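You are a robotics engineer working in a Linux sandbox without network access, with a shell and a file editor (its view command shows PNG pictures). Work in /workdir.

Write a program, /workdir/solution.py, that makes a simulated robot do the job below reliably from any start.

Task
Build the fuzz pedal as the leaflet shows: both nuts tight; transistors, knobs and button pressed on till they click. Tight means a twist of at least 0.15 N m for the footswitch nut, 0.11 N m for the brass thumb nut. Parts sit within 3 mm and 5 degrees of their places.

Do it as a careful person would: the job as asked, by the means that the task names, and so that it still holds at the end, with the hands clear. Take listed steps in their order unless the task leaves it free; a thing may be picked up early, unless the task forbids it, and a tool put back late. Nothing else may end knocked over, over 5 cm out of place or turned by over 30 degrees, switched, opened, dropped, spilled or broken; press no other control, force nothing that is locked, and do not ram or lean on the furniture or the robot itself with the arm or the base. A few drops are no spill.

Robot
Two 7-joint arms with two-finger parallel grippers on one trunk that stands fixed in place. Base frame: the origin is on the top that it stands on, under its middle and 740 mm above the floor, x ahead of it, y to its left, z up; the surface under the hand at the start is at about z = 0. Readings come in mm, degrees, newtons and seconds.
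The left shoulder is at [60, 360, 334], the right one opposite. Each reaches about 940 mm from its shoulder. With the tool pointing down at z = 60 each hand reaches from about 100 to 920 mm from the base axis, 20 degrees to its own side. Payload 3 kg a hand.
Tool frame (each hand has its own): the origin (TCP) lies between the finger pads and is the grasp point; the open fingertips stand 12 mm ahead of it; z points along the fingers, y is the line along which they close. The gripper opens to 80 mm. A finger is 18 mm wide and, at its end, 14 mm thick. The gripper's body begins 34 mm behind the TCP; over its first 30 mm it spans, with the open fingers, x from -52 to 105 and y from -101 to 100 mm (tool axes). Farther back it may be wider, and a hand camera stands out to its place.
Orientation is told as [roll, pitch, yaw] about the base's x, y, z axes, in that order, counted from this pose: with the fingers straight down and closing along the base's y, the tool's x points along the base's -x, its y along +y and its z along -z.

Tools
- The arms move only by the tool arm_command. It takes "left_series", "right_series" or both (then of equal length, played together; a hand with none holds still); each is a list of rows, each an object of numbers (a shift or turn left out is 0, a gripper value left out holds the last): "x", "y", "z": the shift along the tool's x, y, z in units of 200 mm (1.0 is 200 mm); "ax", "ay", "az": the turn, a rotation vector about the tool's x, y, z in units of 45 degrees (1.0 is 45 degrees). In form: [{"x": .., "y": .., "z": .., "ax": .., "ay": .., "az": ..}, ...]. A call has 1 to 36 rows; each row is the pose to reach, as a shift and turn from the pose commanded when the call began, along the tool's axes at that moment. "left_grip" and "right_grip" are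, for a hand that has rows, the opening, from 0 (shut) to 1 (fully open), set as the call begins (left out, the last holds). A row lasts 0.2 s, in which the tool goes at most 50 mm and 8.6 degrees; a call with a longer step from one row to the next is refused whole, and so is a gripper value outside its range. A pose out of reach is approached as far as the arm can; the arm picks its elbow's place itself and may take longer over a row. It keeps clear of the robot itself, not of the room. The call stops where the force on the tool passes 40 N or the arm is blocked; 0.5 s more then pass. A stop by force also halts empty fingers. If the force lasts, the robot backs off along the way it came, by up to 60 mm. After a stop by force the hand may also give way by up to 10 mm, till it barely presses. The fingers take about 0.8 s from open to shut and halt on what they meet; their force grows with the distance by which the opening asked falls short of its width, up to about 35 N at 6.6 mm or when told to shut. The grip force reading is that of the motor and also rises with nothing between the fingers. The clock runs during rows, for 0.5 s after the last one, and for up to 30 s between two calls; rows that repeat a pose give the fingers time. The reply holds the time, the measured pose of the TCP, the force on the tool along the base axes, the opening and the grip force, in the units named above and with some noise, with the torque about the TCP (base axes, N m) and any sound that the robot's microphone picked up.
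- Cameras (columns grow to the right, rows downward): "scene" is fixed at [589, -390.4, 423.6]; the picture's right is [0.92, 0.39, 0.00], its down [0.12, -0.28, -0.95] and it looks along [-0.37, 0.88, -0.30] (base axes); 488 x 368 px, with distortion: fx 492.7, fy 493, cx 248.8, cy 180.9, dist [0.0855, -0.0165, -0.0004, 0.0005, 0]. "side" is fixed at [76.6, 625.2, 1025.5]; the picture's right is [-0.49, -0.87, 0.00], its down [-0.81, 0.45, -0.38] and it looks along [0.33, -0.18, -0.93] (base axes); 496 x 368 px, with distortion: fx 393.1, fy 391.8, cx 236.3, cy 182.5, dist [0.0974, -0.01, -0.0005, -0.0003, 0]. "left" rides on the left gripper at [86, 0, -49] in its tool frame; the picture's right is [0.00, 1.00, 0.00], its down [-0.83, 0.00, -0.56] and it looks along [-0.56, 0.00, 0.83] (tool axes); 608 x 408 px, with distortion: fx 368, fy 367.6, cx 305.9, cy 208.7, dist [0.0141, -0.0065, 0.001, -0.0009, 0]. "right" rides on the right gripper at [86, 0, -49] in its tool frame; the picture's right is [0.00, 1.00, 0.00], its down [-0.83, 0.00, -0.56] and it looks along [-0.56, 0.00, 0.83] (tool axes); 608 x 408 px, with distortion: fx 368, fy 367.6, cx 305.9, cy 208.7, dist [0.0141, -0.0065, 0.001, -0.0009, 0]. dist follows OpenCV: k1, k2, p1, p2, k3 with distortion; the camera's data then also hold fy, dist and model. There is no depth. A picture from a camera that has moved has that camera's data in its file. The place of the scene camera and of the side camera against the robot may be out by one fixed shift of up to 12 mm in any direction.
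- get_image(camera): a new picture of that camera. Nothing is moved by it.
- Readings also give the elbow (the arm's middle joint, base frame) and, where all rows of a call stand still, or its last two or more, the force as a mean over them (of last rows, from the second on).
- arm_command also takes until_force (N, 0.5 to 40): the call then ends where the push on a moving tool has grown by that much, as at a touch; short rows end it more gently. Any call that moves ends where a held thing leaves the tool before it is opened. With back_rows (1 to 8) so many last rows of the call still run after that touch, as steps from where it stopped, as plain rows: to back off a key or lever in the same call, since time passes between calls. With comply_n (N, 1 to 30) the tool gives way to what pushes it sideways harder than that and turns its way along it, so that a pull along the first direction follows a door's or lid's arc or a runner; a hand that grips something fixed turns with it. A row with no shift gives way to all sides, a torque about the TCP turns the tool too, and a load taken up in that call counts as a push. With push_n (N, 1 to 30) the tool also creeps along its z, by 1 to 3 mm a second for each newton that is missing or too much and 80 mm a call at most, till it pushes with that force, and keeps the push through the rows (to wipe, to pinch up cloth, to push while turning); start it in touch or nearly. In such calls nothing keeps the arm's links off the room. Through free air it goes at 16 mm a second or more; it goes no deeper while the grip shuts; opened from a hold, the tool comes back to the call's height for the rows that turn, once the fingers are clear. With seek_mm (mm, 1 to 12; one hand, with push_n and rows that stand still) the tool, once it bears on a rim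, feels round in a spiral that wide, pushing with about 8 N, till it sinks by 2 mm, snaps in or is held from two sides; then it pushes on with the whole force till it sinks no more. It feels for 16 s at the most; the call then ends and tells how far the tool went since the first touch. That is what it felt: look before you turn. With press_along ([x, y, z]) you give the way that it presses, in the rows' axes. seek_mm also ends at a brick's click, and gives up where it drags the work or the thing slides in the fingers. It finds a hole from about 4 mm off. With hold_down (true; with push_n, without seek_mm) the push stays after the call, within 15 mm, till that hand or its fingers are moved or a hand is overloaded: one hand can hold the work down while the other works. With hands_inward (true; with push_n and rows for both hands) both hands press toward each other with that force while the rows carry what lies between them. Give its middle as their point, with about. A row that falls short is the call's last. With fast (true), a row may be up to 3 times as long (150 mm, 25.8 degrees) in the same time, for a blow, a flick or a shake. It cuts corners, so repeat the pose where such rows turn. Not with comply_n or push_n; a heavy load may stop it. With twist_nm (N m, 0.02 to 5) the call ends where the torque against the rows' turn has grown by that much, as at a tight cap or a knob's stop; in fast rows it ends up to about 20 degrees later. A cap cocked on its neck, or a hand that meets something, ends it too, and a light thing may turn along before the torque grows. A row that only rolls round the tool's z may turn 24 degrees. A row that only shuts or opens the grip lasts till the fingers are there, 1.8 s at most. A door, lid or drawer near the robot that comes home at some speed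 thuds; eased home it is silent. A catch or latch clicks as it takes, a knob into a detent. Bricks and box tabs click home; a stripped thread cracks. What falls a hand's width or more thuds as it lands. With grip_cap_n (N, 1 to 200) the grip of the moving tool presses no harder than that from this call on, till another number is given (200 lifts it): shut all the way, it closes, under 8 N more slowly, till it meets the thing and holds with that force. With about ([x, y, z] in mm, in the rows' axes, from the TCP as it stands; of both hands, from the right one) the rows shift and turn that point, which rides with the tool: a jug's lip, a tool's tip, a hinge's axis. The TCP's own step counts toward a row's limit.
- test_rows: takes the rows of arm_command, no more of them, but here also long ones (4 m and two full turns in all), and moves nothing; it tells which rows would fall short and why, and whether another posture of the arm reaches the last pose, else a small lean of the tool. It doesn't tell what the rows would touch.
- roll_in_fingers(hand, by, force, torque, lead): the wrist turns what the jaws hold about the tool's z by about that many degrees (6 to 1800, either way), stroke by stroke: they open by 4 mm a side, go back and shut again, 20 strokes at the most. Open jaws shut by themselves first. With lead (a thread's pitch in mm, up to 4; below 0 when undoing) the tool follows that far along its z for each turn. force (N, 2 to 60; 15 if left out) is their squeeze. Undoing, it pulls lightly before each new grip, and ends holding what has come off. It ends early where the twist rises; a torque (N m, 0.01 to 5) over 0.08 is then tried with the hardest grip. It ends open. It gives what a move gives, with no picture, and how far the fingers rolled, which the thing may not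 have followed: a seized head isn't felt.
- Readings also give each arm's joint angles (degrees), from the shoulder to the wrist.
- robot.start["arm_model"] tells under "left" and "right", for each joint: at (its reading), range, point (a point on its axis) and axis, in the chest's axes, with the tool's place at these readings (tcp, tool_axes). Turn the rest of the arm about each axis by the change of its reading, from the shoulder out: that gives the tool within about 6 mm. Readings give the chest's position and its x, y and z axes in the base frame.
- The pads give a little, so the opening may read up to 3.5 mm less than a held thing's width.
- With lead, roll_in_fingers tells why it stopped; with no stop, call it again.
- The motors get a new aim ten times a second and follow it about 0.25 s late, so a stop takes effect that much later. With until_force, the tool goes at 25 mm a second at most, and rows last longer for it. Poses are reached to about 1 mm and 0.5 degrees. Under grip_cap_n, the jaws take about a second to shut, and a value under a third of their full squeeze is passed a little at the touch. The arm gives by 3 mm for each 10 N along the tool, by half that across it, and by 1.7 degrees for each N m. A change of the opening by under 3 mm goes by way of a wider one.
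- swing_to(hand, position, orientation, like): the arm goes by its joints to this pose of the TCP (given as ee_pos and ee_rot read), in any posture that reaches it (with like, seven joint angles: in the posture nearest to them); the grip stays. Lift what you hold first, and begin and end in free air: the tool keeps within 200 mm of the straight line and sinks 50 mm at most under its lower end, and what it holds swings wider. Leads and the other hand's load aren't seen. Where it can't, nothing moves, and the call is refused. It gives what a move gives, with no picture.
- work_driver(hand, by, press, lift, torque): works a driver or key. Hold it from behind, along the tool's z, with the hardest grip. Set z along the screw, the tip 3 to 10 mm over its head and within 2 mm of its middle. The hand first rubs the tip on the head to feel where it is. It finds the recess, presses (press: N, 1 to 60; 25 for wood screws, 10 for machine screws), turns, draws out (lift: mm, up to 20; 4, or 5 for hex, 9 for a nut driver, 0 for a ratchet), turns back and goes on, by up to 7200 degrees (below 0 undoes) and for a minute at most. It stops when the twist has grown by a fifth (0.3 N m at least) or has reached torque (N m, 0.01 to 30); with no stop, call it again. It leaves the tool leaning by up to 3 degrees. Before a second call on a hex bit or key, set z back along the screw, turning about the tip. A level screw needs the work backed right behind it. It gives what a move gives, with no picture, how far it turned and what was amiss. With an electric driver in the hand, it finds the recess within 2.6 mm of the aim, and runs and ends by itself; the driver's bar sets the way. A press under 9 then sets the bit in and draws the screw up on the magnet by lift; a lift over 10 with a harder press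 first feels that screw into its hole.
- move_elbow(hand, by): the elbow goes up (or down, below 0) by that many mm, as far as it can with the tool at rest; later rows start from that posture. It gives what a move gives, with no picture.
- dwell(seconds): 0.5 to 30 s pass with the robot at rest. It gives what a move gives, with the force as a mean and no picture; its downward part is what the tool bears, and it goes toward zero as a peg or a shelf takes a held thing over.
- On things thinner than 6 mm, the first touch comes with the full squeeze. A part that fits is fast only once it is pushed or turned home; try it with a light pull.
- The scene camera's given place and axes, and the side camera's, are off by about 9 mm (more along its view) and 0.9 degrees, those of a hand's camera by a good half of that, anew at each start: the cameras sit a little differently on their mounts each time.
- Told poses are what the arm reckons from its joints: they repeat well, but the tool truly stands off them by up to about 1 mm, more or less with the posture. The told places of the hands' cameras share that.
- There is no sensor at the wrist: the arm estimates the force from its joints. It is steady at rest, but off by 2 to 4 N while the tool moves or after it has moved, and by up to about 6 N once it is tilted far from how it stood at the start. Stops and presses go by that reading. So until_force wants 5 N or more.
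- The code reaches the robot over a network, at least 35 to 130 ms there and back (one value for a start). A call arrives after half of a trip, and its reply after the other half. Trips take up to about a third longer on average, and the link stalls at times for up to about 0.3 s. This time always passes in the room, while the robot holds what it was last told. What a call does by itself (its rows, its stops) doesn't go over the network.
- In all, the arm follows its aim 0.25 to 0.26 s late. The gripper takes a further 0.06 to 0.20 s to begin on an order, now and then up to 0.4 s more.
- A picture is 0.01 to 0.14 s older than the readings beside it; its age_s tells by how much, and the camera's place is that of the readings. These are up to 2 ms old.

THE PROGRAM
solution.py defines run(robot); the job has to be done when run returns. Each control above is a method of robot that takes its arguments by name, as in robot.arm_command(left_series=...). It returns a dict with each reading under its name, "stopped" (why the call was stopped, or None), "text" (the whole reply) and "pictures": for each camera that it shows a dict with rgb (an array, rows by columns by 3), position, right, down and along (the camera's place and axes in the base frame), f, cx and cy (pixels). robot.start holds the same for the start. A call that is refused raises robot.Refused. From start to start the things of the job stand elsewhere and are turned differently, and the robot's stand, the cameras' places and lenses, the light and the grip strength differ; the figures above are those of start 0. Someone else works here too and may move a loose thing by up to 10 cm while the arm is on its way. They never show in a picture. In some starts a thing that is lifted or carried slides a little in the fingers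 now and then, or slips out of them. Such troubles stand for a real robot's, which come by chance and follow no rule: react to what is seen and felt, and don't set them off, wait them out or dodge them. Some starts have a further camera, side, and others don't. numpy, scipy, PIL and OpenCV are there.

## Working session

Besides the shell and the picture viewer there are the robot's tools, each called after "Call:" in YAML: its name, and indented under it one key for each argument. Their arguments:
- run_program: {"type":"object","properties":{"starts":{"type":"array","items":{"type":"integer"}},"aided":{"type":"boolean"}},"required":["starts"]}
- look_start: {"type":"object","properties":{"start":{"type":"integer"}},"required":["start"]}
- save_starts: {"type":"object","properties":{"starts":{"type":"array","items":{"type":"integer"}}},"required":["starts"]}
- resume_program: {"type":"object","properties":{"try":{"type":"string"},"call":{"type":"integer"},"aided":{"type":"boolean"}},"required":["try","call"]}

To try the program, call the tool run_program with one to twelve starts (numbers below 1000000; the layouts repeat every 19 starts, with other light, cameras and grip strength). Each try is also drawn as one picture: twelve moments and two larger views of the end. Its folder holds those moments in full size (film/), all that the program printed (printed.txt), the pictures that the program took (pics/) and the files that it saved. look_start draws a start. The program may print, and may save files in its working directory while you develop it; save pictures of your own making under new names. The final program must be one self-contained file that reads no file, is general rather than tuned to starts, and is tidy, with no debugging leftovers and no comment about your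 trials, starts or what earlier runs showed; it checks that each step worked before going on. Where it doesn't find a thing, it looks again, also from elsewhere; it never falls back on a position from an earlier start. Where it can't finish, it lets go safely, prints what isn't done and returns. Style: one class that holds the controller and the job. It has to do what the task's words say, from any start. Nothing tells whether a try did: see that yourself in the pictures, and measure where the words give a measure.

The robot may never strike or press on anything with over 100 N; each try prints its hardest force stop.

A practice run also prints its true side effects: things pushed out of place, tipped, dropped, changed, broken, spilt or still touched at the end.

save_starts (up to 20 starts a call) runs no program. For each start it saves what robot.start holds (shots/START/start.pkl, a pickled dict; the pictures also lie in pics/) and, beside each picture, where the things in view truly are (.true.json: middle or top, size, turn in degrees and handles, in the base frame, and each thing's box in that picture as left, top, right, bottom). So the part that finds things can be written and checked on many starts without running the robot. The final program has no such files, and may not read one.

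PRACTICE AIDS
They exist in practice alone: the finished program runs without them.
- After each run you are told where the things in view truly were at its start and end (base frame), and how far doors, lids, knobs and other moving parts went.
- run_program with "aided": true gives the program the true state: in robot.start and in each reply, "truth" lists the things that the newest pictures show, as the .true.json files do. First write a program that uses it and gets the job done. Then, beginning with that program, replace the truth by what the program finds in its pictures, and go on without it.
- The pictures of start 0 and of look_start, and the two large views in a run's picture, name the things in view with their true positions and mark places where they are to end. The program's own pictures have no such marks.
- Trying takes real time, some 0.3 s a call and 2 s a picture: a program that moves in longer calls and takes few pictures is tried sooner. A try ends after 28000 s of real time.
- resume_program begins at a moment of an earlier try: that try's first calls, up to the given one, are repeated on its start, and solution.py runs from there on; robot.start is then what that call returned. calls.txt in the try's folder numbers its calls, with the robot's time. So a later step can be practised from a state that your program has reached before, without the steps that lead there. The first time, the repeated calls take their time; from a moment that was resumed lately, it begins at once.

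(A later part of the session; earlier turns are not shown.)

```bash
cd /workdir; cat src/50_handle.py
```

```text
    # ---------------------------------------------------------------- handling

    def go(self, arm, poses):
        """Travel to the handiest of the tool poses; gives its number, or None."""
        for _, number, posture in self.options(arm, poses)[:3]:
            if self.travel(arm, posture):
                return number
        return None

    @staticmethod
    def aimed(arm, target, spot, yaw, lean):
        """The tool pose, so turned and leant, from which the target lies at a spot of the camera's frame."""
        pose = frame(yaw=yaw) @ DOWN @ frame(pitch=lean)
        return frame(*(target - carry(pose @ arm.camera, np.array(spot, float)))) @ pose

    def calibration_poses(self, arm, thing, wanted):
        middle = carry(thing.pose, np.array([0, 0, 25.0 if thing.kind in LARGE else 10.0]))
        return [self.aimed(arm, middle, spot, yaw + turn, lean) for yaw, lean, spot in wanted for turn in (-25, 0, 25)]

    def align(self, things, views):
        """Fit each thing in each view by itself, then shift the camera till the views agree; False if they do not."""
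        arm, camera, known, guides = views[0].arm, views[0].arm.camera, [thing.pose for thing in things], {}
        for number, thing in enumerate(things):
            for view in (view for view in views if len(self.outline(view, thing)[0]) > 120):
                self.search(view, thing, 28, (-4, 0, 4), CAMERA_ERRORS)
                share, count = self.fit([thing], [view], (8, 8, 8, 0.7, 0.7, 3), reaches=(10, 6, 4, 2.5, 1.5))
                if share > 0.65 and count > 120:
                    guides[number, id(view)] = inverse(view.tool @ camera) @ thing.pose
                thing.pose = known[number]
        tools = {id(view): view.tool for view in views}
        sides = [[tools[key][:3, 1] for each, key in guides if each == number] for number in range(len(things))]
        if not any(len(each) >= 4 and length(np.mean(each, 0)) < 0.85 for each in sides):
            return False
        self.fit(things, views, (20, 20, 0, 0, 0, 5), (8, 8, 8, 1, 1, 1), (160, 60, 20, 12), guides)
        errors = [offset(things[number].pose, tools[key] @ arm.camera @ guide) for (number, key), guide in guides.items()]
        self.trace('calibrated', arm.name, [len(each) for each in sides], np.median(length(np.array(errors)[:, :3])), offset(camera, arm.camera))
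        if np.median(length(np.array(errors)[:, :3])) < 3:
            return True
        arm.camera = camera
        for thing, pose in zip(things, known):
            thing.pose = pose
        return False

    def calibrate(self, arm, earlier=()):
        """Find how the camera sits on the hand, from earlier views and from new ones all round a large part."""
        def merit(thing):
            reachable = {number // 3 for _, number, _ in self.options(arm, self.calibration_poses(arm, thing, CALIBRATION_VIEWS))}
            return len(reachable) + 2 * (thing.kind == 'cover') + 2 * (thing.kind in LARGE)

        things, views = [thing for thing in self.known() if thing.kind in SYMMETRY], [view for view in earlier if view.arm is arm]
        for target in sorted(things, key=merit, reverse=True)[:3]:
            wanted = list(CALIBRATION_VIEWS)
            while wanted and (number := self.go(arm, self.calibration_poses(arm, target, wanted))) is not None:
                wanted.pop(number // 3)
                views.append(self.look(arm))
            if views and self.align(things, views):
                arm.calibrated, arm.misses = True, 0
                return

    @staticmethod
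    def guesses(thing):
        """The poses in which a thing may rest; a small one that was once lost may be tipped otherwise than it seemed."""
        if thing.near is None or thing.kind in SYMMETRY:
            return [thing.pose]
        up = attitude(thing.pose)
        ground = thing.pose @ inverse(resting(thing.kind, up))
        return ([ground @ resting(thing.kind, end) for end in (BOTH if thing.kind in BLIND_HOLES else [up or 1])]
                + [ground @ frame(yaw=turn) @ resting(thing.kind, 0) for turn in range(-90, 90, 30)])

    def locate(self, thing, views, radius=0.0):
        """Measure a thing in close views, of which the last one counts most; a setback if it is not within the radius."""
        if thing.seat is not None:
            thing.pose = frame(z=thing.seat[2, 3] - thing.pose[2, 3]) @ thing.pose
        arm, known, fits = views[0].arm, thing.pose, []
        for thing.pose, reach in [(known, 0.0)] + [(pose, radius) for pose in self.guesses(thing) if radius]:
            if reach:
                self.search(views[-1], thing, reach, self.search_turns(thing))
            share, count = self.fit([thing], views, self.sliding(thing, 3, 0.5, 3), reaches=(5, 3, 2, 1.5, 1.5))
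            fits.append(((share - 0.3) * count, share * (count >= 20), thing.pose))
        _, share, thing.pose = max(fits, key=lambda each: each[0])
        if len(views) > 1 and len(self.outline(views[-1], thing)[0]) >= 40:
            share, count = self.fit([thing], views[-1:], self.sliding(thing, 1.5, 0.1, 1), reaches=(6, 4, 2.5, 1.5, 1.5))
        self.trace('locate', thing.kind, share, count, offset(known, thing.pose), np.array([fit[0] for fit in fits]).round())
        arm.misses = arm.misses + 1 if share < 0.38 else arm.misses * (len(views) == 1)
        if share < 0.38:
            self.lose(thing)
            raise RuntimeError(f'the {thing.kind} is not where it was')
        self.put(thing, thing.pose)

    def swivel(self, view, thing, axis):
        """Measure a thing again that may have turned about an upright axis; gives the share of its edges found."""
        turns = np.arange(-45, 46, 1.5)
        poses = [turned(thing.pose, axis, turn) for turn in turns]
        merits = [self.match(view, thing, pose, np.zeros((1, 3)), 1)[0] for pose in poses] - np.abs(turns) / 500
        thing.pose = poses[merits.argmax()]
        return self.fit([thing], [view], self.sliding(thing, 2, 0, 3), reaches=(5, 3, 2, 1.5, 1.5))[0]

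    @staticmethod
    def sliding(thing, across, up, turn):
        """The spread, along and about its own axes, of a thing that can only slide and turn on the table."""
        vertical = np.abs(thing.pose[2, :3])
        return np.r_[across + (up - across) * vertical, turn * vertical]

    def vantage(self, arm, posture, thing):
        """Of the postures beside this one, the one from which the thing shows best, with no load hanging over it."""
        tool, view = self.links(arm, posture)[0, 7], self.blank(arm)
        shifts = np.array([(-back, aside, 0) for back in (0, 35, 70, 105, -60) for aside in (0, -55, 55, -110, 110)])
        poses = np.array([frame(*carry(frame(yaw=heading(tool)), shift)) @ tool for shift in shifts])
        postures, reached = self.follow(arm, np.tile(posture, (len(poses), 1)), poses)
        merits = reached * (self.arm_gap(arm, postures) > 15) * (1 - length(shifts * (1, 1.5, 0) + (35, 0, 0)) / 400)
        for number in np.flatnonzero(merits):
            view.tool = poses[number]
            over = arm.load and (np.abs((inverse(thing.pose) @ view.tool)[:2, 3]) < np.add(SHAPES[thing.kind][0][3:5], 12)).all()
            merits[number] *= len(self.outline(view, thing, step=3)[0]) * (0.6 if over else 1)
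        return postures[merits.argmax()] if merits.any() else posture

    def look_at(self, arm, thing):
        """Take a picture of a thing under the hand."""
        self.move(arm, self.links(arm, self.vantage(arm, arm.q, thing))[0, 7])
        return self.look(arm)

    def blank(self, arm):
        return self.make_view(arm, self.robot.start['pictures'][arm.name])

    @cache
    def grips(self, kind, fetching=False, up=1):
        """The ways to hold a part: the tool's pose in its frame, the width between the pads, and a cost."""
        holds, rest, highest = HOLDS[kind] + SPARE_HOLDS.get(kind, []) * fetching, resting(kind, up), SHAPES[kind][0][6] - 3.5
        if not up:
            sides = [(holds[0][3], (0, 180)), (-2 * rest[0, 3], (90, 270))][:1 if kind in SYMMETRY else 2]
            highest = rest[2, 3] - 3
            holds = [(0, 0, tips, width, turns) for tips in (1.5, highest) for width, turns in sides]
        found = []
        for number, (x, y, tips, width, turns) in enumerate(holds):
            for lean, ahead in LEANS[:None if fetching else 1]:
                tool = frame(ahead * np.sign(lean)) @ DOWN @ frame(pitch=lean)
                corner = carry(tool, np.array([(9, 0, 12), (-9, 0, 12)]))[:, 2].min()
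                height = max(tips - corner, 2.5 - carry(tool, HAND_CORNERS)[:, 2].min())
                if height + corner > max(tips, highest) + 0.5:
                    continue
                found += [SimpleNamespace(pose=inverse(rest) @ frame(x, y, height, turn) @ tool, width=width, tumbled=None,
                                          cost=(abs(lean) + abs(x)) / 20 + ahead + 0.3 * number) for turn in turns]
        part = SimpleNamespace(kind=kind, pose=frame(y=self.wall) @ rest)
        return [grip for grip in found if self.hand_gap([part.pose @ grip.pose], grip.width + 10, [part])[0] > 0.5]

    def tumbling_grips(self, kind, up):
        """The ways to hold a part so as to tip it from its head to its side, or from there to its foot.

        Each comes with the grip that it counts as once the part is tipped.
        """
        rest, width, found = resting(kind, 0), HOLDS[kind][0][3], []
        for leans in TUMBLES:
            tools = np.array([DOWN @ frame(pitch=lean) for lean in leans])
            heights = np.maximum(1.2 - carry(tools, self.hand_corners(0))[..., 2].min(1), (rest[2, 3], 2 - rest[0, 3]))
            ahead, along = np.linalg.solve(tools[:, 2, [0, 2]], heights - (rest[2, 3], 3 - rest[0, 3]))
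            low, high = tools @ frame(ahead, 0, along)
            poses = [inverse(rest) @ frame(z=rest[2, 3], yaw=180 * (leans[0] < 0)) @ low, frame(z=3 - rest[0, 3]) @ high]
            if up < 0:
                poses = resting(kind, -1) @ poses[::-1]
            after = SimpleNamespace(pose=poses[1], width=width, cost=0)
            found.append(SimpleNamespace(pose=poses[0], width=width, cost=0, tumbled=after))
        return found

    def holds(self, kind, places, grips, play, things):
        """The ways, clear of the things, to hold a part at one of the places with one of the grips."""
        places = np.array([place @ frame(yaw=turn) for place in places
                           for turn in (SYMMETRY.get(kind, ANY_TURN) if attitude(place) else (0,))])
        found = []
        for grip in grips:
            tools = places @ grip.pose
            gaps = np.min([self.hand_gap(above(tools, rise), grip.width + play, things)
                           for rise in ((0, 10, 25) if tools[:, 2, 2].max() > -0.99 else (0,))], 0)
            found += [SimpleNamespace(grip=grip, place=place, tool=tool, cost=grip.cost + 6 / (gap + 1))
                      for place, tool, gap in zip(places, tools, gaps) if gap > 0.7]
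        return found

    def stances(self, arm, holds, start=None, margin=5.0):
        """The holds that the arm can take, each with the posture over it, cheapest first."""
        found = [SimpleNamespace(**{**vars(holds[i]), 'cost': holds[i].cost + cost, 'arm': arm, 'posture': posture})
                 for cost, i, posture in self.options(arm, [hold.tool for hold in holds], HOVER, margin, start)]
        return sorted(found, key=lambda stance: stance.cost)

    def takes(self, thing, things, grips=None, margin=5.0):
        """The stances in which either arm can take the thing from among the things, cheapest first."""
        holds = self.holds(thing.kind, [thing.pose], grips or self.grips(thing.kind, True, attitude(thing.pose)), 10, things)
        found = [take for arm in self.arms for take in self.stances(arm, holds, margin=margin)]
        for take in found:
            take.cost += 1.5 * self.idle(take.arm) + 3 * (not take.arm.calibrated)
        return sorted(found, key=lambda take: take.cost)

    def plan(self, thing, places, fetching=False, start=None):
        """The cheapest way to take the thing, where it is or at another start, and to put it at one of the places."""
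        origin = SimpleNamespace(kind=thing.kind, pose=thing.pose if start is None else start)
        up, best, tried = attitude(origin.pose), None, set()
        if not places:
            return None
        grips = self.grips(thing.kind, fetching, up) if attitude(places[0]) == up else self.tumbling_grips(thing.kind, up)
        for take in self.takes(origin, self.known(thing), grips, 5 if fetching else 12):
            if (take.arm.name, id(take.grip)) in tried or best and best.cost < take.cost + take.grip.cost + 1:
                continue
            tried.add((take.arm.name, id(take.grip)))
            holds = self.holds(thing.kind, places, [take.grip.tumbled or take.grip], 5, self.known(thing))
            for put in self.stances(take.arm, holds, take.posture)[:1]:
                if not best or take.cost + put.cost < best.cost:
                    best = SimpleNamespace(cost=take.cost + put.cost, thing=thing, take=take, put=put)
        return best

    def reach(self, arm, posture):
        if not self.travel(arm, posture):
            raise RuntimeError('the arm found no way')

    def check_grip(self, arm, view):
        """A setback if the held part has slid or turned in the fingers, so that it is put down and taken afresh."""
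        thing, known = arm.load, view.tool @ arm.load.grip
        thing.pose = known
        before = self.fit([thing], [view], (0.3, 0.3, 0.3, 0, 0, 0), reaches=(2, 1.5))[0]
        slides = np.array([(x, 0, z) for x in np.arange(-3, 3.1, 0.5) for z in np.arange(-1, 10, 0.5)])
        shifts, pinch, fits = slides @ view.tool[:3, :3].T, np.abs(thing.grip[1, :3]), []
        for turn, tilt in [(turn, tilt) for turn in (0, -3, 3)[:1 + 2 * (thing.kind == 'board')]
                           for tilt in (0, -4, 4)[:1 + 2 * (thing.kind in SYMMETRY)]]:
            pose = view.tool @ frame(yaw=turn, pitch=tilt) @ thing.grip
            merits = self.match(view, thing, pose, shifts, 0) - length(slides * (0.03, 0, 0.01))
            thing.pose = frame(*shifts[merits.argmax()]) @ pose
            share, count = self.fit([thing], [view], np.r_[0.6 - 0.4 * pinch, 3 * pinch + (0, 0, 2 * (thing.kind == 'board'))])
            fits.append(((share - 0.01 * abs(tilt)) * (count > 20), thing.pose))
        share, thing.pose = max(fits, key=lambda each: each[0])
        points = self.cloud(thing.kind, 8)
        moved = length(carry(thing.pose, points) - carry(known, points)).max()
        self.trace('grip', thing.kind, before, share, moved, offset(known, thing.pose))
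        if share > max(before + 0.15, 0.4) and moved > 2.2 and self.whim < 3:
            thing.slide = moved
            raise RuntimeError(f'the {thing.kind} has slid in the fingers')

    def come_to(self, thing, stance):
        """Look at the thing from close by and lower the open fingers beside it."""
        arm, grip, opening = stance.arm, stance.grip.pose, stance.grip.width + 10
        if not arm.calibrated or arm.misses > 2:
            self.calibrate(arm)
        self.put(thing, stance.place)
        self.reach(arm, self.vantage(arm, stance.posture, thing))
        views = [self.look(arm)]
        self.locate(thing, views, 12)
        if length(offset(stance.place, thing.pose)[3:]) > 30:
            raise RuntimeError(f'the {thing.kind} does not rest as it seemed')
        if self.hand_gap([thing.pose @ grip], opening, self.known(thing))[0] < 0.2:
            raise RuntimeError(f'there is no room for this grip on the {thing.kind}')
        clear = carry(thing.pose, self.cloud(thing.kind))[:, 2].max() + 20 - (thing.pose @ grip)[2, 3]
        self.move(arm, above(thing.pose @ grip, HOVER), above(thing.pose @ grip, clear), opening=opening)
        self.locate(thing, views + [self.look(arm)])
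        self.move(arm, above(thing.pose @ grip, clear - 2), thing.pose @ grip, until_force=10)
        if length(offset(thing.pose @ grip, arm.pose)[:3]) > 2.5:
            arm.refused.append(stance.posture)
            raise RuntimeError(f'the fingers met something on the way to the {thing.kind}')

    def pick(self, plan):
        """Take the thing, see how it sits in the fingers and lift it."""
        thing, arm, grip, width = plan.thing, plan.take.arm, plan.take.grip.pose, plan.take.grip.width
        self.trace('pick', thing.kind, arm.name, plan.cost, offset(np.eye(4), grip))
        self.come_to(thing, plan.take)
        self.move(arm, opening=0)
        self.trace('gripped', offset(thing.pose @ grip, arm.pose), arm.gap, arm.force)
        if not width - 3.5 < arm.gap < width + 1.5:
            self.move(arm, opening=width + 10)
            self.lose(thing)
            raise RuntimeError(f'the fingers did not close on the {thing.kind}')
        thing.grip, thing.width, arm.load = inverse(arm.pose) @ thing.pose, arm.gap, thing
        thing.origin, thing.returns, thing.slide = thing.pose, 0, 0.0
        spread = self.sliding(thing, 0.1, 1, 2) + np.r_[1.5 * np.abs(thing.grip[1, :3]), 0, 0, 0]
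        share, count = self.fit([thing], [self.look(arm)], spread)
        self.trace('in hand', share, count, offset(thing.origin, thing.pose))
        thing.grip = inverse(arm.pose) @ thing.pose
        if plan.take.grip.tumbled:
            thing.grip, thing.origin = inverse(plan.take.grip.tumbled.pose), plan.put.place
        self.move(arm, above(arm.aim, HOVER))

    def placings(self, arm, places):
        """The stances in which the arm can put its load at one of the places."""
        grip = SimpleNamespace(pose=inverse(arm.load.grip), width=arm.gap, cost=0)
        return self.stances(arm, self.holds(arm.load.kind, places, [grip], 5, self.known()), arm.q)

    def release(self, arm):
        thing, arm.load = arm.load, None
        self.put(thing, arm.pose @ thing.grip)
        self.move(arm, opening=arm.gap + 5)
        self.move(arm, above(arm.aim, HOVER))

    def set_down(self, arm, places):
        """Put the load on the table, at the handiest of the places where nothing is in its way."""
        thing, tried = arm.load, []
        for stance in self.placings(arm, list(places)):
            if len(tried) == 3 or any(length(stance.place[:3, 3] - old) < 10 for old in tried):
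                continue
            tried.append(stance.place[:3, 3])
            if not self.travel(arm, stance.posture):
                continue
            thing.pose = arm.pose @ thing.grip
            if thing.kind in LARGE and arm.gap < 10 and self.swivel(self.look(arm), thing, arm.pose[:3, 3]) > 0.5:
                self.trace('swivelled', offset(arm.pose @ thing.grip, thing.pose))
                thing.grip = inverse(arm.pose) @ thing.pose
            home = stance.place @ inverse(thing.grip)
            self.move(arm, above(home, HOVER), above(home, 14 + thing.slide))
            self.move(arm, frame(z=4) @ home, frame(z=-5) @ home, step=2.5, until_force=7)
            if arm.pose[2, 3] - home[2, 3] < 7 + thing.slide:
                self.release(arm)
                return self.put(thing, stance.place)
            self.move(arm, above(home, HOVER))
        raise RuntimeError(f'the {thing.kind} could not be put down')

    def shift(self, plan):
        self.pick(plan)
        self.set_down(plan.take.arm, [plan.put.place])

    def free_places(self, thing, near, apart=0.0, yaw=0.0, things=None):
        """Handy places with room for the thing and the fingers; first those so far from a point, and so turned."""
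        floor = np.ones((500, 500), np.uint8)
        for other in things or self.known(thing) + self.reserved:
            cells = carry(other.pose, self.cloud(other.kind, 8))[:, :2] / 3 + 150
            cv2.fillConvexPoly(floor, cv2.convexHull(cells.astype(np.int32)), 0)
        floor = 3 * cv2.distanceTransform(floor, cv2.DIST_L2, 5)
        spots = np.array([(x, y) for x in range(170, 470, 15) for y in np.arange(self.wall - 640, self.wall - 110, 15)])
        turns = range(-180, 180, 30) if len(SYMMETRY.get(thing.kind, ())) == 1 else (0,)
        places = np.tile([frame(yaw=yaw + turn) for turn in turns], (len(spots), 1, 1))
        places[:, :2, 3] = np.repeat(spots, len(turns), 0)
        a, b = SHAPES[thing.kind][0][3:5]
        sole = [(x, y, 90) for x in np.linspace(-a, a, int(a / 6) + 2) for y in np.linspace(-b, b, int(b / 6) + 2)]
        columns, rows, _ = np.moveaxis(carry(places, np.array(sole)) / 3 + 150, -1, 0).astype(int)
        room = floor[rows, columns].min(1)
        cramped = (130 - self.room_gap(carry(places, np.array([(-a, 0, 90), (a, 0, 90)]))).min(1)).clip(0)
        merit = np.minimum(room, 40) - 0.5 * cramped - 0.1 * np.abs(length(places[:, :2, 3] - near[:2]) - apart)
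        merit = np.where(room > 14, merit - 0.05 * np.abs(np.tile(turns, len(spots))), -np.inf)
        ends = carry(places, np.array([(a, 0, 0)]))[:, 0]
        while np.isfinite(merit.max()):
            yield places[merit.argmax()]
            merit[length(ends - ends[merit.argmax()]) < 50] = -np.inf

    def loose(self):
        return [thing for thing in self.known() if thing.kind in HOLDS and thing.seat is None]

    def apart(self, one, other):
        """How far apart two things are, seen from above."""
        one, other = (carry(thing.pose, self.cloud(thing.kind, 8))[:, :2] for thing in (one, other))
        return length(one[:, None] - other).min()

    def blockers(self, thing, spared):
        """The loose neighbours that keep the hand from the thing."""
        loose = [other for other in self.loose() if not among(other, spared)]
        staying = [other for other in self.known(thing) if not among(other, loose)]
        if not self.takes(thing, staying):
            return []
        for other in sorted(loose, key=lambda other: -self.apart(thing, other)):
            if self.takes(thing, staying + [other]):
                staying.append(other)
        return [other for other in loose if not among(other, staying)]

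    def rakes(self, cover, things):
        """The stances with the fingers behind a long side of the cover, from which it can be drawn into reach."""
        _, _, _, _, half, _, top = SHAPES['cover'][0]
        grips = [SimpleNamespace(pose=frame(along, side * (half + 11.5), top + 3, 90 * side) @ DOWN @ frame(pitch=lean),
                                 pull=-side * RAKE, width=64, cost=abs(along) / 10 - lean / 10)
                 for side in BOTH if self.takes(SimpleNamespace(kind='cover', pose=cover.pose @ frame(0, -side * RAKE)), things)
                 for along in (0, -15, 15, -30, 30) for lean in (0, -18, -30, -35, -40)]
        holds = self.holds('cover', [cover.pose], grips, 10, things + [cover])
        return sorted((stance for arm in self.arms for stance in self.stances(arm, holds)), key=lambda stance: stance.cost)

    def rake(self, cover, spared):
        """Draw the cover away from what keeps the hand from gripping it; False if there is no way to."""
        stances = self.rakes(cover, [other for other in self.known(cover) if not among(other, self.loose())])
        if not stances:
            return False
        arm, grip, reserved = stances[0].arm, stances[0].grip, self.reserved
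        places = np.array([cover.pose @ frame(0, grip.pull * share) for share in np.linspace(0, 1.2, 7)])
        lane = [SimpleNamespace(kind='cover', pose=place) for place in places]
        self.reserved = reserved + lane
        cleared = all(self.relocate(other, lambda: self.free_places(other, places[-1, :3, 3], 280), spared)
                      for other in self.loose() if other is not cover and (
                          min(self.apart(other, each) for each in lane) < 15 or self.hand_gap(places @ grip.pose, 74, [other]).min() < 3))
        self.reserved = reserved
        if cleared:
            self.come_to(cover, stances[0])
            cover.pose = cover.pose @ frame(0, grip.pull)
            self.move(arm, cover.pose @ grip.pose, step=5, until_force=15)
            self.move(arm, frame(z=TRAVEL_FLOOR - 30) @ arm.aim)
        return cleared

    def relocate(self, thing, find_places, spared=()):
        """Move a loose thing to one of the first places found, after what is in the hand's way; False if there is no way to."""
        spared = [*spared, thing]
        for _ in range(4):
            if self.takes(thing, self.known(thing)):
                places = iter(find_places())
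                while some := list(islice(places, 3)):
                    if plan := self.plan(thing, some, True):
                        self.shift(plan)
                        return True
                return False
            if not any(self.relocate(other, lambda: self.free_places(other, thing.pose[:3, 3], 280), spared)
                       for other in self.blockers(thing, spared)) and not (thing.kind == 'cover' and self.rake(thing, spared)):
                break
        return False

    def resting_places(self, thing, near, up):
        """Some free places near a point, for a part in some attitude."""
        return [place @ frame(yaw=turn) @ resting(thing.kind, up) for place in islice(self.free_places(thing, near), 12)
                for turn in range(0, 360, 360 if up else 45)]

    def tumble(self, thing):
        """Tip a part a quarter turn towards standing; it is first moved if the leaning hand has too little room."""
        up = attitude(thing.pose)

        def way(start):
            plan = self.plan(thing, self.resting_places(thing, start[:3, 3], up + 1)[:24 if up else 4], start=start)
            return plan if plan and plan.cost < 9 + 4 * self.whim else None

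        if not way(thing.pose):
            self.relocate(thing, lambda: filter(way, self.resting_places(thing, thing.pose[:3, 3], up)))
        plan = way(thing.pose)
        if not plan:
            raise RuntimeError(f'there is no room to turn the {thing.kind} over')
        self.shift(plan)

    def set_right(self, thing):
        """Stand a dropped part up; if it has twice failed to fit, it is taken to stand on its head."""
        if thing.near is not None and thing.misfits > 1 and attitude(thing.pose) > 0:
            thing.pose, thing.misfits = thing.pose @ resting(thing.kind, -1), 0
        while attitude(thing.pose) < 1:
            self.tumble(thing)

    def roll_room(self, arm, posture, pose):
        """How far the tool can roll back and forth at a pose near a posture, in degrees."""
        room = []
        for way in (-10, 10):
            turn, now = 0, posture
            while True:
                now, reached = self.follow(arm, now, pose @ frame(yaw=turn + way))
                if not reached[0] or abs(now[0, 6]) > 2.6 or self.arm_gap(arm, now)[0] < 12 or abs(turn) == 140:
                    break
                turn += way
            room.append(turn)
        return room
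```

```bash
cd /workdir; cat src/60_job.py; cat dev/dev0.py; cat dev/sb.sh dev/full.py
```

```text
    # ---------------------------------------------------------------- the job

    def lower(self, arm, home, force):
        """Go straight down till home or a touch; gives how far short of home it ended, and whether a click came."""
        reply = self.move(arm, frame(z=home[2, 3] - arm.pose[2, 3] - 0.3 * force - 1.5) @ arm.aim, step=2.5, until_force=force)
        self.trace('down', force, offset(home, arm.pose), arm.force)
        return arm.pose[2, 3] - home[2, 3], 'snap' in reply['text'] or 'click' in reply['text']

    def feel_in(self, arm, home, step, forces):
        """Lower the held part into its seat, trying close by where it meets a rim."""
        short = 0.0
        for x, y in PECKS:
            if x or y:
                self.settle(arm, frame(z=short + 2.5) @ home @ frame(x, y))
            for force in forces:
                short, clicked = self.lower(arm, home, force)
                if clicked or short < 2:
                    return short, clicked
        raise RuntimeError(f'the {step.kind} did not go in')

    def lay(self, arm, thing, home, step):
        """Lower the part into its seat, let go, and see that it sits there."""
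        if arm.load:
            self.feel_in(arm, home, step, (7,))
            self.release(arm)
        else:
            self.move(arm, frame(z=HOVER) @ home)
        host, known = self.host(step), thing.pose
        seat = min((step.seat @ frame(yaw=turn) for turn in SYMMETRY.get(thing.kind, ANY_TURN)),
                   key=lambda pose: abs(offset(host.pose @ pose, known)[5]))
        thing.pose = host.pose @ seat
        share, count = self.fit([thing], [self.look_at(arm, thing)], (1.5, 1.5, 1, 0, 0, 2), reaches=(6, 4, 2.5, 1.5))
        error = offset(host.pose @ seat, thing.pose)
        self.trace('confirm', thing.kind, share, count, error)
        if share < 0.3 or length(error[:3]) > 3:
            self.lose(thing)
            raise RuntimeError(f'the {step.kind} is not in its seat')
        return seat @ nudge(error * (1, 1, 0, 0, 0, 1) * (thing.kind in LARGE))

    def press(self, arm, thing, home, step):
        """Push the part on till it clicks: in the fingers or, once it stands free and straight, with their tips."""
        clicked = False
        if arm.load:
            clicked = self.feel_in(arm, home, step, (7, 13))[1] or self.lower(arm, home, 13)[1]
            self.release(arm)
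        if not clicked:
            top = frame(z=SHAPES[step.kind][0][6] - HOLDS[step.kind][0][2]) @ home
            self.move(arm, frame(z=16) @ top)
            self.move(arm, opening=0)
            clicked = any(self.lower(arm, top, force)[1] for force in (9, 17, 26))
            self.move(arm, frame(z=HOVER) @ top)
        if not clicked:
            raise RuntimeError(f'the {step.kind} did not click')
        return step.seat

    def wind(self, arm, start, nut, angle, twist, step=23.0):
        """Grip the nut, turn it while pressing down a little, let go and go to the next stroke's start.

        Gives the angle, and whether the twist ended the stroke.
        """
        width, first = HOLDS[nut.kind][0][3], arm.aim
        reply = self.roll(arm, angle, 0, 1.5, step, twist_nm=twist)
        done, held = (offset(first, arm.pose)[5] + 40) % 360 - 40, abs(arm.gap - width + 1) < 2.5
        self.trace('stroke', round(angle), done, bool(reply['stopped']), arm.pose[2, 3] - start[2, 3], arm.gap)
        self.roll(arm, offset(first, start)[5] - done, width + 6, -3)
        arm.aim = arm.pose
        self.move(arm, start)
        if not held:
            self.doubt(nut, f'the fingers did not close on the {nut.kind}')
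        return done, bool(reply['stopped'])

    def doubt(self, nut, reason):
        nut.seat = None
        self.lose(nut)
        raise RuntimeError(reason)

    def play_under(self, arm, start, nut):
        """Feel for the top of the nut and of the cover beside it.

        Gives how far the nut still stands over the cover, and the pose, just clear of the cover, to turn it from.
        """
        bore, levels, over = SHAPES[nut.kind][1][3], [], frame(z=17) @ start
        for opening in (2 * bore + 2, HOLDS[nut.kind][0][3] + 6):
            self.move(arm, over)
            self.move(arm, opening=opening)
            self.move(arm, frame(z=-10) @ start, step=1.5, until_force=8)
            levels.append(arm.pose[2, 3])
        play, start = levels[0] - levels[1] - NUT_HEIGHT[nut.kind], frame(z=levels[1] + 3.5 - start[2, 3]) @ start
        self.move(arm, start)
        self.trace('play', play, np.array(levels) - over[2, 3] + 17)
        if play < -3:
            self.doubt(nut, f'the {nut.kind} is not on its thread')
        return play, start

    def turn_of(self, view, cover, axis):
        """By how much the cover has turned about an upright axis, told from what is yellow in the picture."""
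        steps = np.arange(-300, 300, 4.0)
        table = np.stack(np.meshgrid(steps + axis[0], steps + axis[1], 0), -1).reshape(-1, 3)
        rgb, seen = self.colours(view, table)
        seen &= self.framed(view, self.project(view, table) * (1, 1.25))
        yellow = np.log((rgb[seen, 1] + 4) / (rgb[seen, 2] + 4))
        points = np.vstack([(view.tool @ view.arm.camera)[:3, 3], table[seen]])

        def likeness(turn):
            local = carry(inverse(turned(cover.pose, axis, turn)), points)
            return np.corrcoef(self.hidden(local[1:], local[0], SHAPES['cover']), yellow)[0, 1]

        best = max(range(-180, 180, 6), key=likeness)
        best = max(range(best - 5, best + 6), key=likeness)
        self.trace('turn', best, likeness(best))
        if not likeness(best) > 0.55:
            self.lose(cover)
            raise RuntimeError('the cover is not where it was')
        return best

    def screw(self, arm, nut, home, step):
        """Run the nut down in long strokes, then tighten it in short, slow ones with the whole strength of the grip.

        The twist is read too roughly to go by alone. So the short strokes go on well past the seat, unless the
        twist rises far over that of a tight nut or the pedal, which is pressed on the table, turns along.
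        They take the nut from changing sides, which keeps the pedal from creeping away under the hand.
        """
        host, tight, fresh = self.host(step), TIGHT[step.kind], bool(arm.load)
        back, forth = self.roll_room(arm, arm.q, home)
        start, angle = frame(z=3) @ home @ frame(yaw=back), (250 - forth) * fresh
        if fresh:
            self.feel_in(arm, frame(z=THREAD_LENGTH) @ home, step, (9,))
        nut.pose, nut.seat, arm.load = host.pose @ step.seat, host.seat @ step.seat, None
        if fresh:
            self.wind(arm, start, nut, forth, tight + 0.1)
        for _ in range(5):
            while angle > 20:
                angle -= max(self.wind(arm, start, nut, min(angle, forth - back), tight + 0.1)[0], 30)
            play, start = self.play_under(arm, start, nut)
            angle = 360 * (play - 0.7) / THREAD_PITCH
            if play < 1.1:
                break
        else:
            raise RuntimeError(f'the {step.kind} does not run down its thread')
        first, stops = self.turn_of(self.look(arm), host, start[:3, 3]), 0
        sides = range(0, int(np.clip(forth - back - 20, 1, 110)), 35)
        for number in range(TIGHTENING_STROKES + int(18 * play / THREAD_PITCH)):
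            stops += self.wind(arm, start @ frame(yaw=sides[(number + 1) % len(sides)]), nut, 20, tight + TWIST_ERROR, 2.5)[1]
            turn = self.turn_of(self.look(arm), host, start[:3, 3])
            if first - turn > 15 or stops > 2:
                break
        self.trace('tightened', number, first, turn, stops)
        self.put(host, turned(host.pose, start[:3, 3], turn * (abs(turn) > 6)))
        if self.play_under(arm, start, nut)[0] > 0.7:
            raise RuntimeError(f'the {step.kind} is not all the way down')
        self.move(arm, above(arm.aim, HOVER))
        return step.seat

    def seat_stances(self, arm, step):
        """The stances in which the arm can bring its load, or else its open fingers, to the step's seat."""
        seats = [self.host(step).pose @ step.seat]
        if arm.load:
            return self.placings(arm, seats)
        others = [thing for thing in self.known() if thing.kind != step.kind or thing.seat is not None]
        return self.stances(arm, self.holds(step.kind, seats, self.grips(step.kind)[:1], 6, others))

    def approach(self, arm, step):
        """Bring the hand just over the step's seat; gives the tool pose with the part home."""
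        host, grip, stances = self.host(step), self.grips(step.kind)[0], self.seat_stances(arm, step)
        if not stances:
            raise RuntimeError(f'the hand cannot get at the seat of the {step.kind}')
        if step.way == 'screw':
            stances = sorted(stances[:8], key=lambda each: each.cost - np.ptp(self.roll_room(arm, each.posture, each.tool)) / 40)
        seat = inverse(host.pose) @ stances[0].place

        def home():
            return host.pose @ seat @ (inverse(arm.load.grip) if arm.load else grip.pose)

        self.reach(arm, self.vantage(arm, stances[0].posture, host))
        views = [self.look(arm)]
        self.locate(host, views, 12)
        if arm.load:
            self.check_grip(arm, views[-1])
        self.move(arm, frame(z=HOVER) @ home(), frame(z=step.entry + 6) @ home(), opening=None if arm.load else grip.width + 6)
        views.append(self.look(arm))
        self.locate(host, views)
        if arm.load:
            self.check_grip(arm, views[-1])
        self.settle(arm, frame(z=step.entry + 3) @ home())
        self.trace('over', offset(home(), arm.pose))
        return home()

    def host(self, step):
        return next(thing for thing in self.things if thing.kind == step.host)

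    def effort(self, place):
        """The cost of the hardest step on a base at this place."""
        if not self.fittings:
            built = [SimpleNamespace(kind='base', pose=np.eye(4))]
            for step in STEPS:
                seat = next(thing.pose for thing in built if thing.kind == step.host) @ step.seat
                self.fittings.append([hold.tool for hold in self.holds(step.kind, [seat], self.grips(step.kind), 5, built)])
                built.append(SimpleNamespace(kind=step.kind, pose=seat))
        hardest = 0.0
        for step, tools in zip(STEPS, self.fittings):
            costs, wanted = [99.0], 10 if step.way == 'screw' else 1
            for arm in self.arms[::-1]:
                if min(costs) > max(hardest, 4) and hardest < 99:
                    costs += [cost for cost, _, _ in self.options(arm, place @ np.array(tools), HOVER, 15)[wanted - 1:wanted]]
            hardest = max(hardest, min(costs))
        return hardest

    def lay_out(self):
        """Give the bare base a place where the arms can work on it and the pedal will be in no part's way."""
        base, loose = self.things[0], self.loose()
        takes = [self.takes(thing, [other for other in self.known(base) if not among(other, loose)]) for thing in loose]

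        def pedal(place):
            return [SimpleNamespace(kind='cover', pose=place @ frame(z=z)) for z in (0, 22)]

        def hindered(things):
            return [thing for thing, ways in zip(loose, takes) if ways and not any(
                self.hand_gap([take.tool], take.grip.width + 10, things)[0] > 2 for take in ways)]

        def trouble(place):
            lost = sum(among(thing, stuck) for thing in hindered([SimpleNamespace(kind='base', pose=place)]))
            return max(self.effort(place), 4) + 2 * len(hindered(pedal(place))) + 30 * lost + 2.5 * (place is not base.pose)

        def clear(thing):
            return self.relocate(thing, lambda: self.free_places(thing, place[:3, 3], 200))

        stuck, places, self.reserved = hindered([base]), [base.pose], []
        if trouble(base.pose) > 6.5:
            large = [thing for thing in self.known(base) if thing.kind in LARGE or thing.kind not in HOLDS]
            for things in (self.known(base), large):
                free = islice(self.free_places(base, base.pose[:3, 3], 0, heading(base.pose), things), 80)
                places += islice((place for place in free if self.effort(place) < 12), 6)
        for place in sorted(places, key=trouble)[:6]:
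            self.reserved, staying = pedal(place), place is base.pose
            blocking = hindered(self.reserved) + [thing for thing in loose if not staying and self.apart(thing, self.reserved[0]) < 12]
            if (all(clear(thing) for thing in loose if among(thing, blocking) and not among(thing, stuck))
                    and (staying or self.relocate(base, lambda: [place]))):
                for thing in stuck:
                    clear(thing)
                break
        self.reserved = []

    def gather(self):
        """Bring parts out of tight corners, to which the pedal could bar the way if it turns along with a nut."""
        for thing in self.loose():
            if not self.takes(thing, self.known(thing), self.grips(thing.kind)):
                self.relocate(thing, lambda: self.free_places(thing, self.things[0].pose[:3, 3], 190))

    def fetch(self, step):
        """Take a loose part for the step in a grip that allows to fit it; gives the arm."""
        loose = [thing for thing in self.things if thing.kind == step.kind and thing.seat is None]
        seat = self.host(step).pose @ step.seat

        def suits(place):
            return self.plan(thing, [seat], start=place)

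        def places():
            return self.free_places(thing, seat[:3, 3], yaw=heading(seat))

        for _ in range(3):
            plans = [plan for plan in (self.plan(thing, [seat]) for thing in loose) if plan]
            if plans:
                plan = min(plans, key=lambda plan: plan.cost)
                self.pick(plan)
                return plan.take.arm
            for thing in sorted(loose, key=lambda thing: not self.takes(thing, self.known(thing))):
                if self.relocate(thing, lambda: filter(suits, places())) or self.relocate(thing, places):
                    break
            else:
                break
        raise RuntimeError(f'the {step.kind} is out of reach')

    def waiting(self, step):
        """A part that already stands on the step's seat, if there is one."""
        for thing in self.known():
            errors = np.abs([offset(self.host(step).pose @ step.seat @ frame(yaw=turn), thing.pose)
                             for turn in SYMMETRY.get(step.kind, ANY_TURN)])
            if thing.kind == step.kind and (errors < (3.5, 3.5, 9, 8, 8, 8)).all(1).any():
                return thing
        return None

    def do_step(self, step):
        """Fit the step's part; one that was dropped on its seat is left there at the first go, and a nut always."""
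        self.find_missing()
        for thing in self.loose():
            self.set_right(thing)
        thing = self.waiting(step)
        if thing and (step.way == 'screw' or step is not self.resumed):
            self.resumed = step
            arm = min(self.arms, key=lambda arm: min([99] + [stance.cost for stance in self.seat_stances(arm, step)]) + 9 * (not arm.calibrated))
        else:
            if step is STEPS[0]:
                self.lay_out()
            if step.way == 'screw':
                self.gather()
            arm = self.fetch(step)
            thing = arm.load
        host, home = self.host(step), self.approach(arm, step)
        thing.misfits += step.way != 'lay'
        thing.seat = host.seat @ getattr(self, step.way)(arm, thing, home, step)
        self.put(host, host.pose)

    def put_back(self, arm):
        """Put the load where it came from; failing that at a free place, and in the end straight down."""
        thing = arm.load
        thing.returns += 1
        if thing.returns == 1:
            self.set_down(arm, [thing.origin])
        elif thing.returns < 4:
            self.set_down(arm, self.resting_places(thing, arm.pose[:3, 3], attitude(thing.origin)))
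        else:
            self.move(arm, frame(z=-self.lowest(arm, arm.pose) - 3) @ arm.aim, step=2.5, until_force=7)
            self.release(arm)
            self.lose(thing)

    def recover(self):
        """Draw the hands up out of the work and put back what they hold."""
        for arm in self.arms:
            rise = TRAVEL_FLOOR + 4 - self.lowest(arm, arm.pose)
            if rise > 7:
                if not arm.load:
                    self.move(arm, opening=arm.gap + 6)
                self.move(arm, above(arm.aim, rise))
            if arm.load:
                self.put_back(arm)

    def persist(self, action, *arguments):
        """Do something, starting afresh after each setback; gives the last setback if it never worked."""
        setbacks = []
        while len(setbacks) < ATTEMPTS and setbacks[-REPEATS:] != setbacks[-1:] * REPEATS or not setbacks:
            self.whim = min(len(setbacks), 3)
            try:
                if setbacks:
                    self.recover()
                action(*arguments)
                return None
            except (RuntimeError, self.robot.Refused) as setback:
                self.trace('SETBACK', setback)
                setbacks.append(str(setback))
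        return setbacks[-1]

    def park(self):
        for arm in sorted(self.arms, key=lambda arm: arm.pose[2, 3]):
            self.reach(arm, arm.parked)

    def build(self):
        trouble = self.persist(self.find_all)
        while self.todo and not trouble:
            self.trace('==== STEP', self.todo[0].kind)
            for arm in self.arms:
                arm.refused.clear()
            trouble = self.persist(self.do_step, self.todo[0])
            if not trouble:
                self.todo.pop(0)
        if trouble:
            print(f'Not done: {", ".join(step.kind for step in self.todo)} ({trouble}).')
            self.persist(self.recover)
        self.persist(self.park)




import pickle,time
np.set_printoptions(suppress=True, precision=2, linewidth=200)
KIND={'pedal base':'base','pedal battery':'battery','fuzz circuit board':'board','spacer':'spacer','footswitch':'footswitch','pedal cover':'cover','transistor':'transistor','pedal knob':'knob','footswitch nut':'footswitch nut','brass thumb nut':'thumb nut','footswitch button':'button'}
def fmt(w):
    if isinstance(w,(float,np.floating)): return f'{w:.2f}'
    if isinstance(w,SimpleNamespace): return getattr(w,'name',getattr(w,'kind','?'))
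    return str(w)
class Dev(PedalBuilder):
    n=0; calls=0; now=0; reply={}
    def trace(self,*words):
        if words[0]=='swing':
            arm,end,there=words[1:]
            if there and np.abs(arm.q-end).max()<0.06: return
            words=('swing ended elsewhere',arm.name,np.degrees(end).round(),np.degrees(arm.q).round())
        with open('trace.txt','a') as f: print(f'[{self.now:.0f}s #{self.calls} p{self.n-1}]',*map(fmt,words),file=f)
    def log(self,*words):
        self.trace('LOG',*words)
    def call(self,control,**a):
        r=super().call(control,**a); self.calls+=1; self.now=r.get('t',0); self.reply=r
        if r['stopped'] and not ('changed by as much' in r['stopped'] or 'twist_nm' in a) or 'leant' in r['text'] or 'heard' in r['text'].lower() or 'click' in r['text'].lower() or 'thud' in r['text'].lower() or 'push_n' in a or control not in('arm_command','swing_to','dwell'):
            self.trace('  >',control,{k:v for k,v in a.items() if 'series' not in k},r['stopped'] and ('TOUCH' if 'changed by as much' in r['stopped'] else r['stopped']),'|',' / '.join(l for l in r['text'].split('\n') if not l.startswith(('left_','right_','chest','t:','stopped in','left joints','right joints'))))
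        return r
    def look(self,arm):
        r=self.robot.get_image(camera=arm.name); pic=r['pictures'][arm.name]; self.calls+=1; self.truth=r.get('truth')
        for t in self.truth or []:
            if arm.load and KIND.get(t['name'])==arm.load.kind and length(t['centre']-arm.pose[:3,3])<45:
                mid=carry(arm.pose@arm.load.grip,np.array([0,0,t['size'][2]/2-.3])); d=(t['centre']-mid)@arm.pose[:3,:3]
                self.trace('    true in hand',d.round(1),'tilt',t['tilt'],'yaw',round((t['yaw']+90-heading(arm.pose@arm.load.grip)+180)%360-180))
        d=dict(pic=pic,arm=arm.name,pose=arm.pose,gap=arm.gap,camera=arm.camera,truth=self.truth,things=[dict(vars(t)) for t in self.things],load=[t is arm.load for t in self.things])
        pickle.dump(d,open(f'shot_{self.n:03d}.pkl','wb')); self.n+=1
        return self.make_view(arm,pic)
    def save(self,name):
        pickle.dump(dict(things=self.things,wall=self.wall,leaflet=self.leaflet,arms=[(a.camera,a.calibrated,a.load,a.aim) for a in self.arms]),open(f'state_{name}.pkl','wb')); self.trace('saved',name)
    def restore(self,f):
        d=pickle.load(open(f,'rb')); self.things=d['things']; [vars(t).setdefault('misfits',0) for t in self.things]; self.wall=d['wall']; self.leaflet=d['leaflet']
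        for a,s in zip(self.arms,d['arms']): a.camera,a.calibrated,a.load,a.aim=s
    def tell(self,kind):
        for t in self.reply.get('truth') or self.truth or []:
            if KIND.get(t['name'])==kind: print('    truth',kind,t['centre'],t['yaw']+90,t['tilt'],t['foot_top_z'])
    def from_shot(self,f):
        d=pickle.load(open(f,'rb')); self.things=[SimpleNamespace(**t) for t in d['things']]
        arm=self.arms[d['arm']=='right']; arm.camera=d['camera']; arm.calibrated=True
        for t,l in zip(self.things,d['load']):
            if l: arm.load=t
    def do_step(self,step):
        super().do_step(step); thing=[t for t in self.things if t.kind==step.kind and t.seat is not None and length((self.host(step).pose@step.seat-t.pose)[:3,3])<5][0]
        for t in self.truth or []:
            if step.way=='lay' and KIND.get(t['name'])==thing.kind and length(t['centre'][:2]-thing.pose[:2,3])<12: self.trace('    true seat',thing.kind,(t['centre'][:2]-thing.pose[:2,3]).round(1),'foot',t['foot_top_z'][0],'want',thing.pose[2,3],'tilt',t['tilt'])
        self.save(f'{self.calls}')
    def turn_of(self,*a):
        r=super().turn_of(*a); T={t['name']:t['yaw'] for t in self.truth or []}
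        self.trace('    along',r,'true',T.get('pedal cover'),T.get('brass thumb nut' if self.todo[0].kind=='thumb nut' else 'footswitch nut')); return r
def resumed(robot,run,shot=None,state=None):
    d=f'/workdir/runs/{run}/'; import glob; st=pickle.load(open(glob.glob('/workdir/runs/*_'+run.split('_')[1]+'/start.pkl')[0],'rb')); now=robot.start
    class R:
        Refused=robot.Refused; start={**st,**{k:v for k,v in now.items() if k.startswith(('left_','right_'))}}
        def __getattr__(s,n): return getattr(robot,n)
    pics=st['pictures']; b0=type('R0',(),{'start':st,'Refused':robot.Refused}); cams=[a.camera for a in Dev(b0).arms]
    b=Dev(R())
    for a,c in zip(b.arms,cams): a.camera=c
    if state: b.restore(d+f'state_{state}.pkl')
    if shot is not None: b.from_shot(d+f'shot_{shot:03d}.pkl')
    b.todo=STEPS[sum(t.seat is not None for t in b.things)-1:]
    for a in b.arms: a.aim=a.pose
    return b
def brief(r): return ' / '.join(l for l in r['text'].split('\n') if not l.startswith(('left_','right_','chest','t:','left joints','right joints')))
def rows_to(arm,pose,n=1): return {arm.name+'_series':[dict(zip(('x','y','z','ax','ay','az'),(offset(arm.aim,pose)*(i+1)/n/np.repeat([200,45],3)).tolist())) for i in range(n)]}
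def go_on(b,last=99):
    while b.todo and len(STEPS)-len(b.todo)<=last:
        b.trace('==== STEP',b.todo[0].kind)
        for a in b.arms: a.refused.clear()
        tr=b.persist(b.do_step,b.todo[0])
        if tr: print('FAILED',tr); break
        b.todo.pop(0)
    print('setbacks',open('trace.txt').read().count('SETBACK'))
def auto(robot,prefix):
    import glob
    best=None
    for f in glob.glob(f'/workdir/runs/{prefix}*/state_*.pkl'):
        d=pickle.load(open(f,'rb')); e=sum(length(a[3][:3,3]-robot.start[h+'_ee_pos']) for a,h in zip(d['arms'],HANDS))
        if not best or e<best[0]: best=(e,f)
    run,st=best[1].split('/')[-2:]; print(run,st,round(best[0],1))
    return resumed(robot,run,state=st[6:-4])
#!/bin/bash
# setbacks with context
cd /workdir; for d in runs/$1*; do echo "== $d"; grep -B${2:-2} -E "SETBACK|SLID|refused" $d/trace.txt | grep -v "^--" | cut -c1-${3:-230} | tr -s ' ' | head -${4:-40}; done

def run(robot):
    pickle.dump(robot.start,open('start.pkl','wb'))
    b=Dev(robot); t0=time.time()
    try: b.build()
    finally: print('setbacks',open('trace.txt').read().count('SETBACK'),'real',round(time.time()-t0))
```

```bash
cd /workdir; bash dev/sb.sh 064_start174 4 220 90; bash dev/sb.sh 064_start169 4 220 40
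```

```text
== runs/064_start174
[204s #104 p36] in hand 0.77 49 [ 0. 0.02 0.09 -0. -0. -0.31]
[207s #107 p36] true in hand [ 0.1 0. -0.7] tilt 0 yaw 0
[207s #107 p37] locate base 0.79 955 [-0.33 -0.17 -0.31 -0. 0. -0.16] [471. 471.]
[207s #107 p37] grip battery 0.54 0.73 3.14 [ 0.07 0.03 -1.51 0.02 -3.44 0.01]
[207s #107 p37] SETBACK the battery has slid in the fingers
[348s #234 p77] pick cover left 5.91 [ 0. 0. 32. 180. -0. 0.]
[352s #235 p77] swing ended elsewhere right [ 28. 2. 2. -104. -2. 114. 75.] [ 34. 3. -4. -104. -1. 114. 75.]
[360s #239 p78] locate cover 0.97 320 [-0.96 -0.23 -0.06 0. 0. 0.1 ] [216. 216.]
[360s #239 p78] foreseen [ 25.58 47.52 62.82 46.82 41.57 -13.94] [ -69. 10. 67. -156. -25. 158. -139.]
[360s #239 p78] SETBACK the arm has no room for a move
[360s #239 p78] pick cover left 5.13 [ 0. 0. 32. 180. -0. 0.]
[363s #241 p79] locate cover 0.97 322 [ 0.79 0.12 -0.06 0. 0. -0.07] [216. 212.]
[363s #241 p79] foreseen [ 25.52 47.7 62.65 47.15 41.19 -13.6 ] [ -69. 10. 67. -156. -25. 158. -139.]
[363s #241 p79] SETBACK the arm has no room for a move
[363s #241 p79] pick cover left 6.01 [ 0. 0. 32. 180. -0. 0.]
[365s #243 p80] locate cover 0.95 317 [ 0.25 -0.27 -0.19 0. 0. 0.02] [206. 206.]
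[365s #243 p80] foreseen [ 25.02 47.45 63.29 46.56 41.37 -13.52] [ -69. 10. 67. -156. -25. 158. -139.]
[365s #243 p80] SETBACK the arm has no room for a move
[365s #243 p80] pick cover left 5.88 [ 0. 0. 32. 180. -0. 0.]
[368s #245 p81] locate cover 0.97 318 [-0.34 -0.09 -0.28 0. 0. -0.02] [214. 214.]
[368s #245 p81] foreseen [ 25.09 47.51 63.27 46.29 40.52 -14.02] [ -69. 10. 67. -156. -25. 158. -139.]
[368s #245 p81] SETBACK the arm has no room for a move
[381s #251 p83] gripped [ 0.19 0.32 0.17 0.1 -0. -0.01] 55.80 [ 0.1 0.3 -0.5]
[381s #252 p83] true in hand [ 1. 0. -1.3] tilt 0 yaw 0
[381s #252 p84] in hand 0.66 72 [ 0.01 0.32 -0.04 -0. -0. 0.22]
[381s #252 p84] foreseen [ 34.39 34.9 34.9 -13.36] [ -36. 18. 29. -160. -67. 170. 78.]
[381s #252 p84] SETBACK the arm has no room for a move
[381s #252 p84] foreseen [ 34.39 34.9 12. -15.48] [ -36. 18. 29. -160. -67. 170. 78.]
[381s #252 p84] SETBACK the arm has no room for a move
[381s #252 p84] foreseen [ 34.39 34.9 12. -15.48] [ -36. 18. 29. -160. -67. 170. 78.]
[381s #252 p84] SETBACK the arm has no room for a move
[381s #252 p84] foreseen [ 34.39 34.9 12. -15.48] [ -36. 18. 29. -160. -67. 170. 78.]
[381s #252 p84] SETBACK the arm has no room for a move
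[381s #252 p84] foreseen [ 34.39 34.9 12. -15.48] [ -36. 18. 29. -160. -67. 170. 78.]
[381s #252 p84] SETBACK the arm has no room for a move
[381s #252 p84] foreseen [ 34.39 34.9 12. -15.48] [ -36. 18. 29. -160. -67. 170. 78.]
[381s #252 p84] SETBACK the arm has no room for a move
[381s #252 p84] foreseen [ 34.39 34.9 12. -15.48] [ -36. 18. 29. -160. -67. 170. 78.]
[381s #252 p84] SETBACK the arm has no room for a move
[381s #252 p84] foreseen [ 34.39 34.9 12. -15.48] [ -36. 18. 29. -160. -67. 170. 78.]
[381s #252 p84] SETBACK the arm has no room for a move
[381s #252 p84] foreseen [ 34.39 34.9 12. -15.48] [ -36. 18. 29. -160. -67. 170. 78.]
[381s #252 p84] SETBACK the arm has no room for a move
[381s #252 p84] foreseen [ 34.39 34.9 12. -15.48] [ -36. 18. 29. -160. -67. 170. 78.]
[381s #252 p84] SETBACK the arm has no room for a move
== runs/064_start169
[243s #115 p36] pick battery left 22.80 [-14. 0. 18.98 169.14 -0. 61.56]
[254s #119 p36] swing ended elsewhere left [-101. 3. 63. -161. -22. 123. -51.] [ -95. 2. 57. -161. -21. 123. -51.]
[254s #120 p37] locate battery 0.96 98 [ 1.71 1.15 -0.09 -0. 0. 1.23] [14. 64.]
[256s #122 p38] locate battery 0.01 78 [-0.08 -0. -0.07 -0. 0. -0.01] [43.]
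[256s #122 p38] SETBACK the battery is not where it was
[265s #129 p40] swing ended elsewhere left [-129. -43. 51. -156. 49. 96. -21.] [-124. -40. 47. -156. 47. 99. -19.]
[265s #130 p41] survey 3 ['l', 'l', 'l'] [ 0 2 15 56]
[265s #130 p41] found battery 0.64 [ 88.9 262.58 0. ] 162.36 1
[265s #130 p41] SETBACK the battery is out of reach
[265s #130 p41] SETBACK the battery is out of reach
[265s #130 p41] SETBACK the battery is out of reach
[265s #130 p41] SETBACK the battery is out of reach
[265s #130 p41] SETBACK the battery is out of reach
[265s #130 p41] SETBACK the battery is out of reach
[265s #130 p41] SETBACK the battery is out of reach
```

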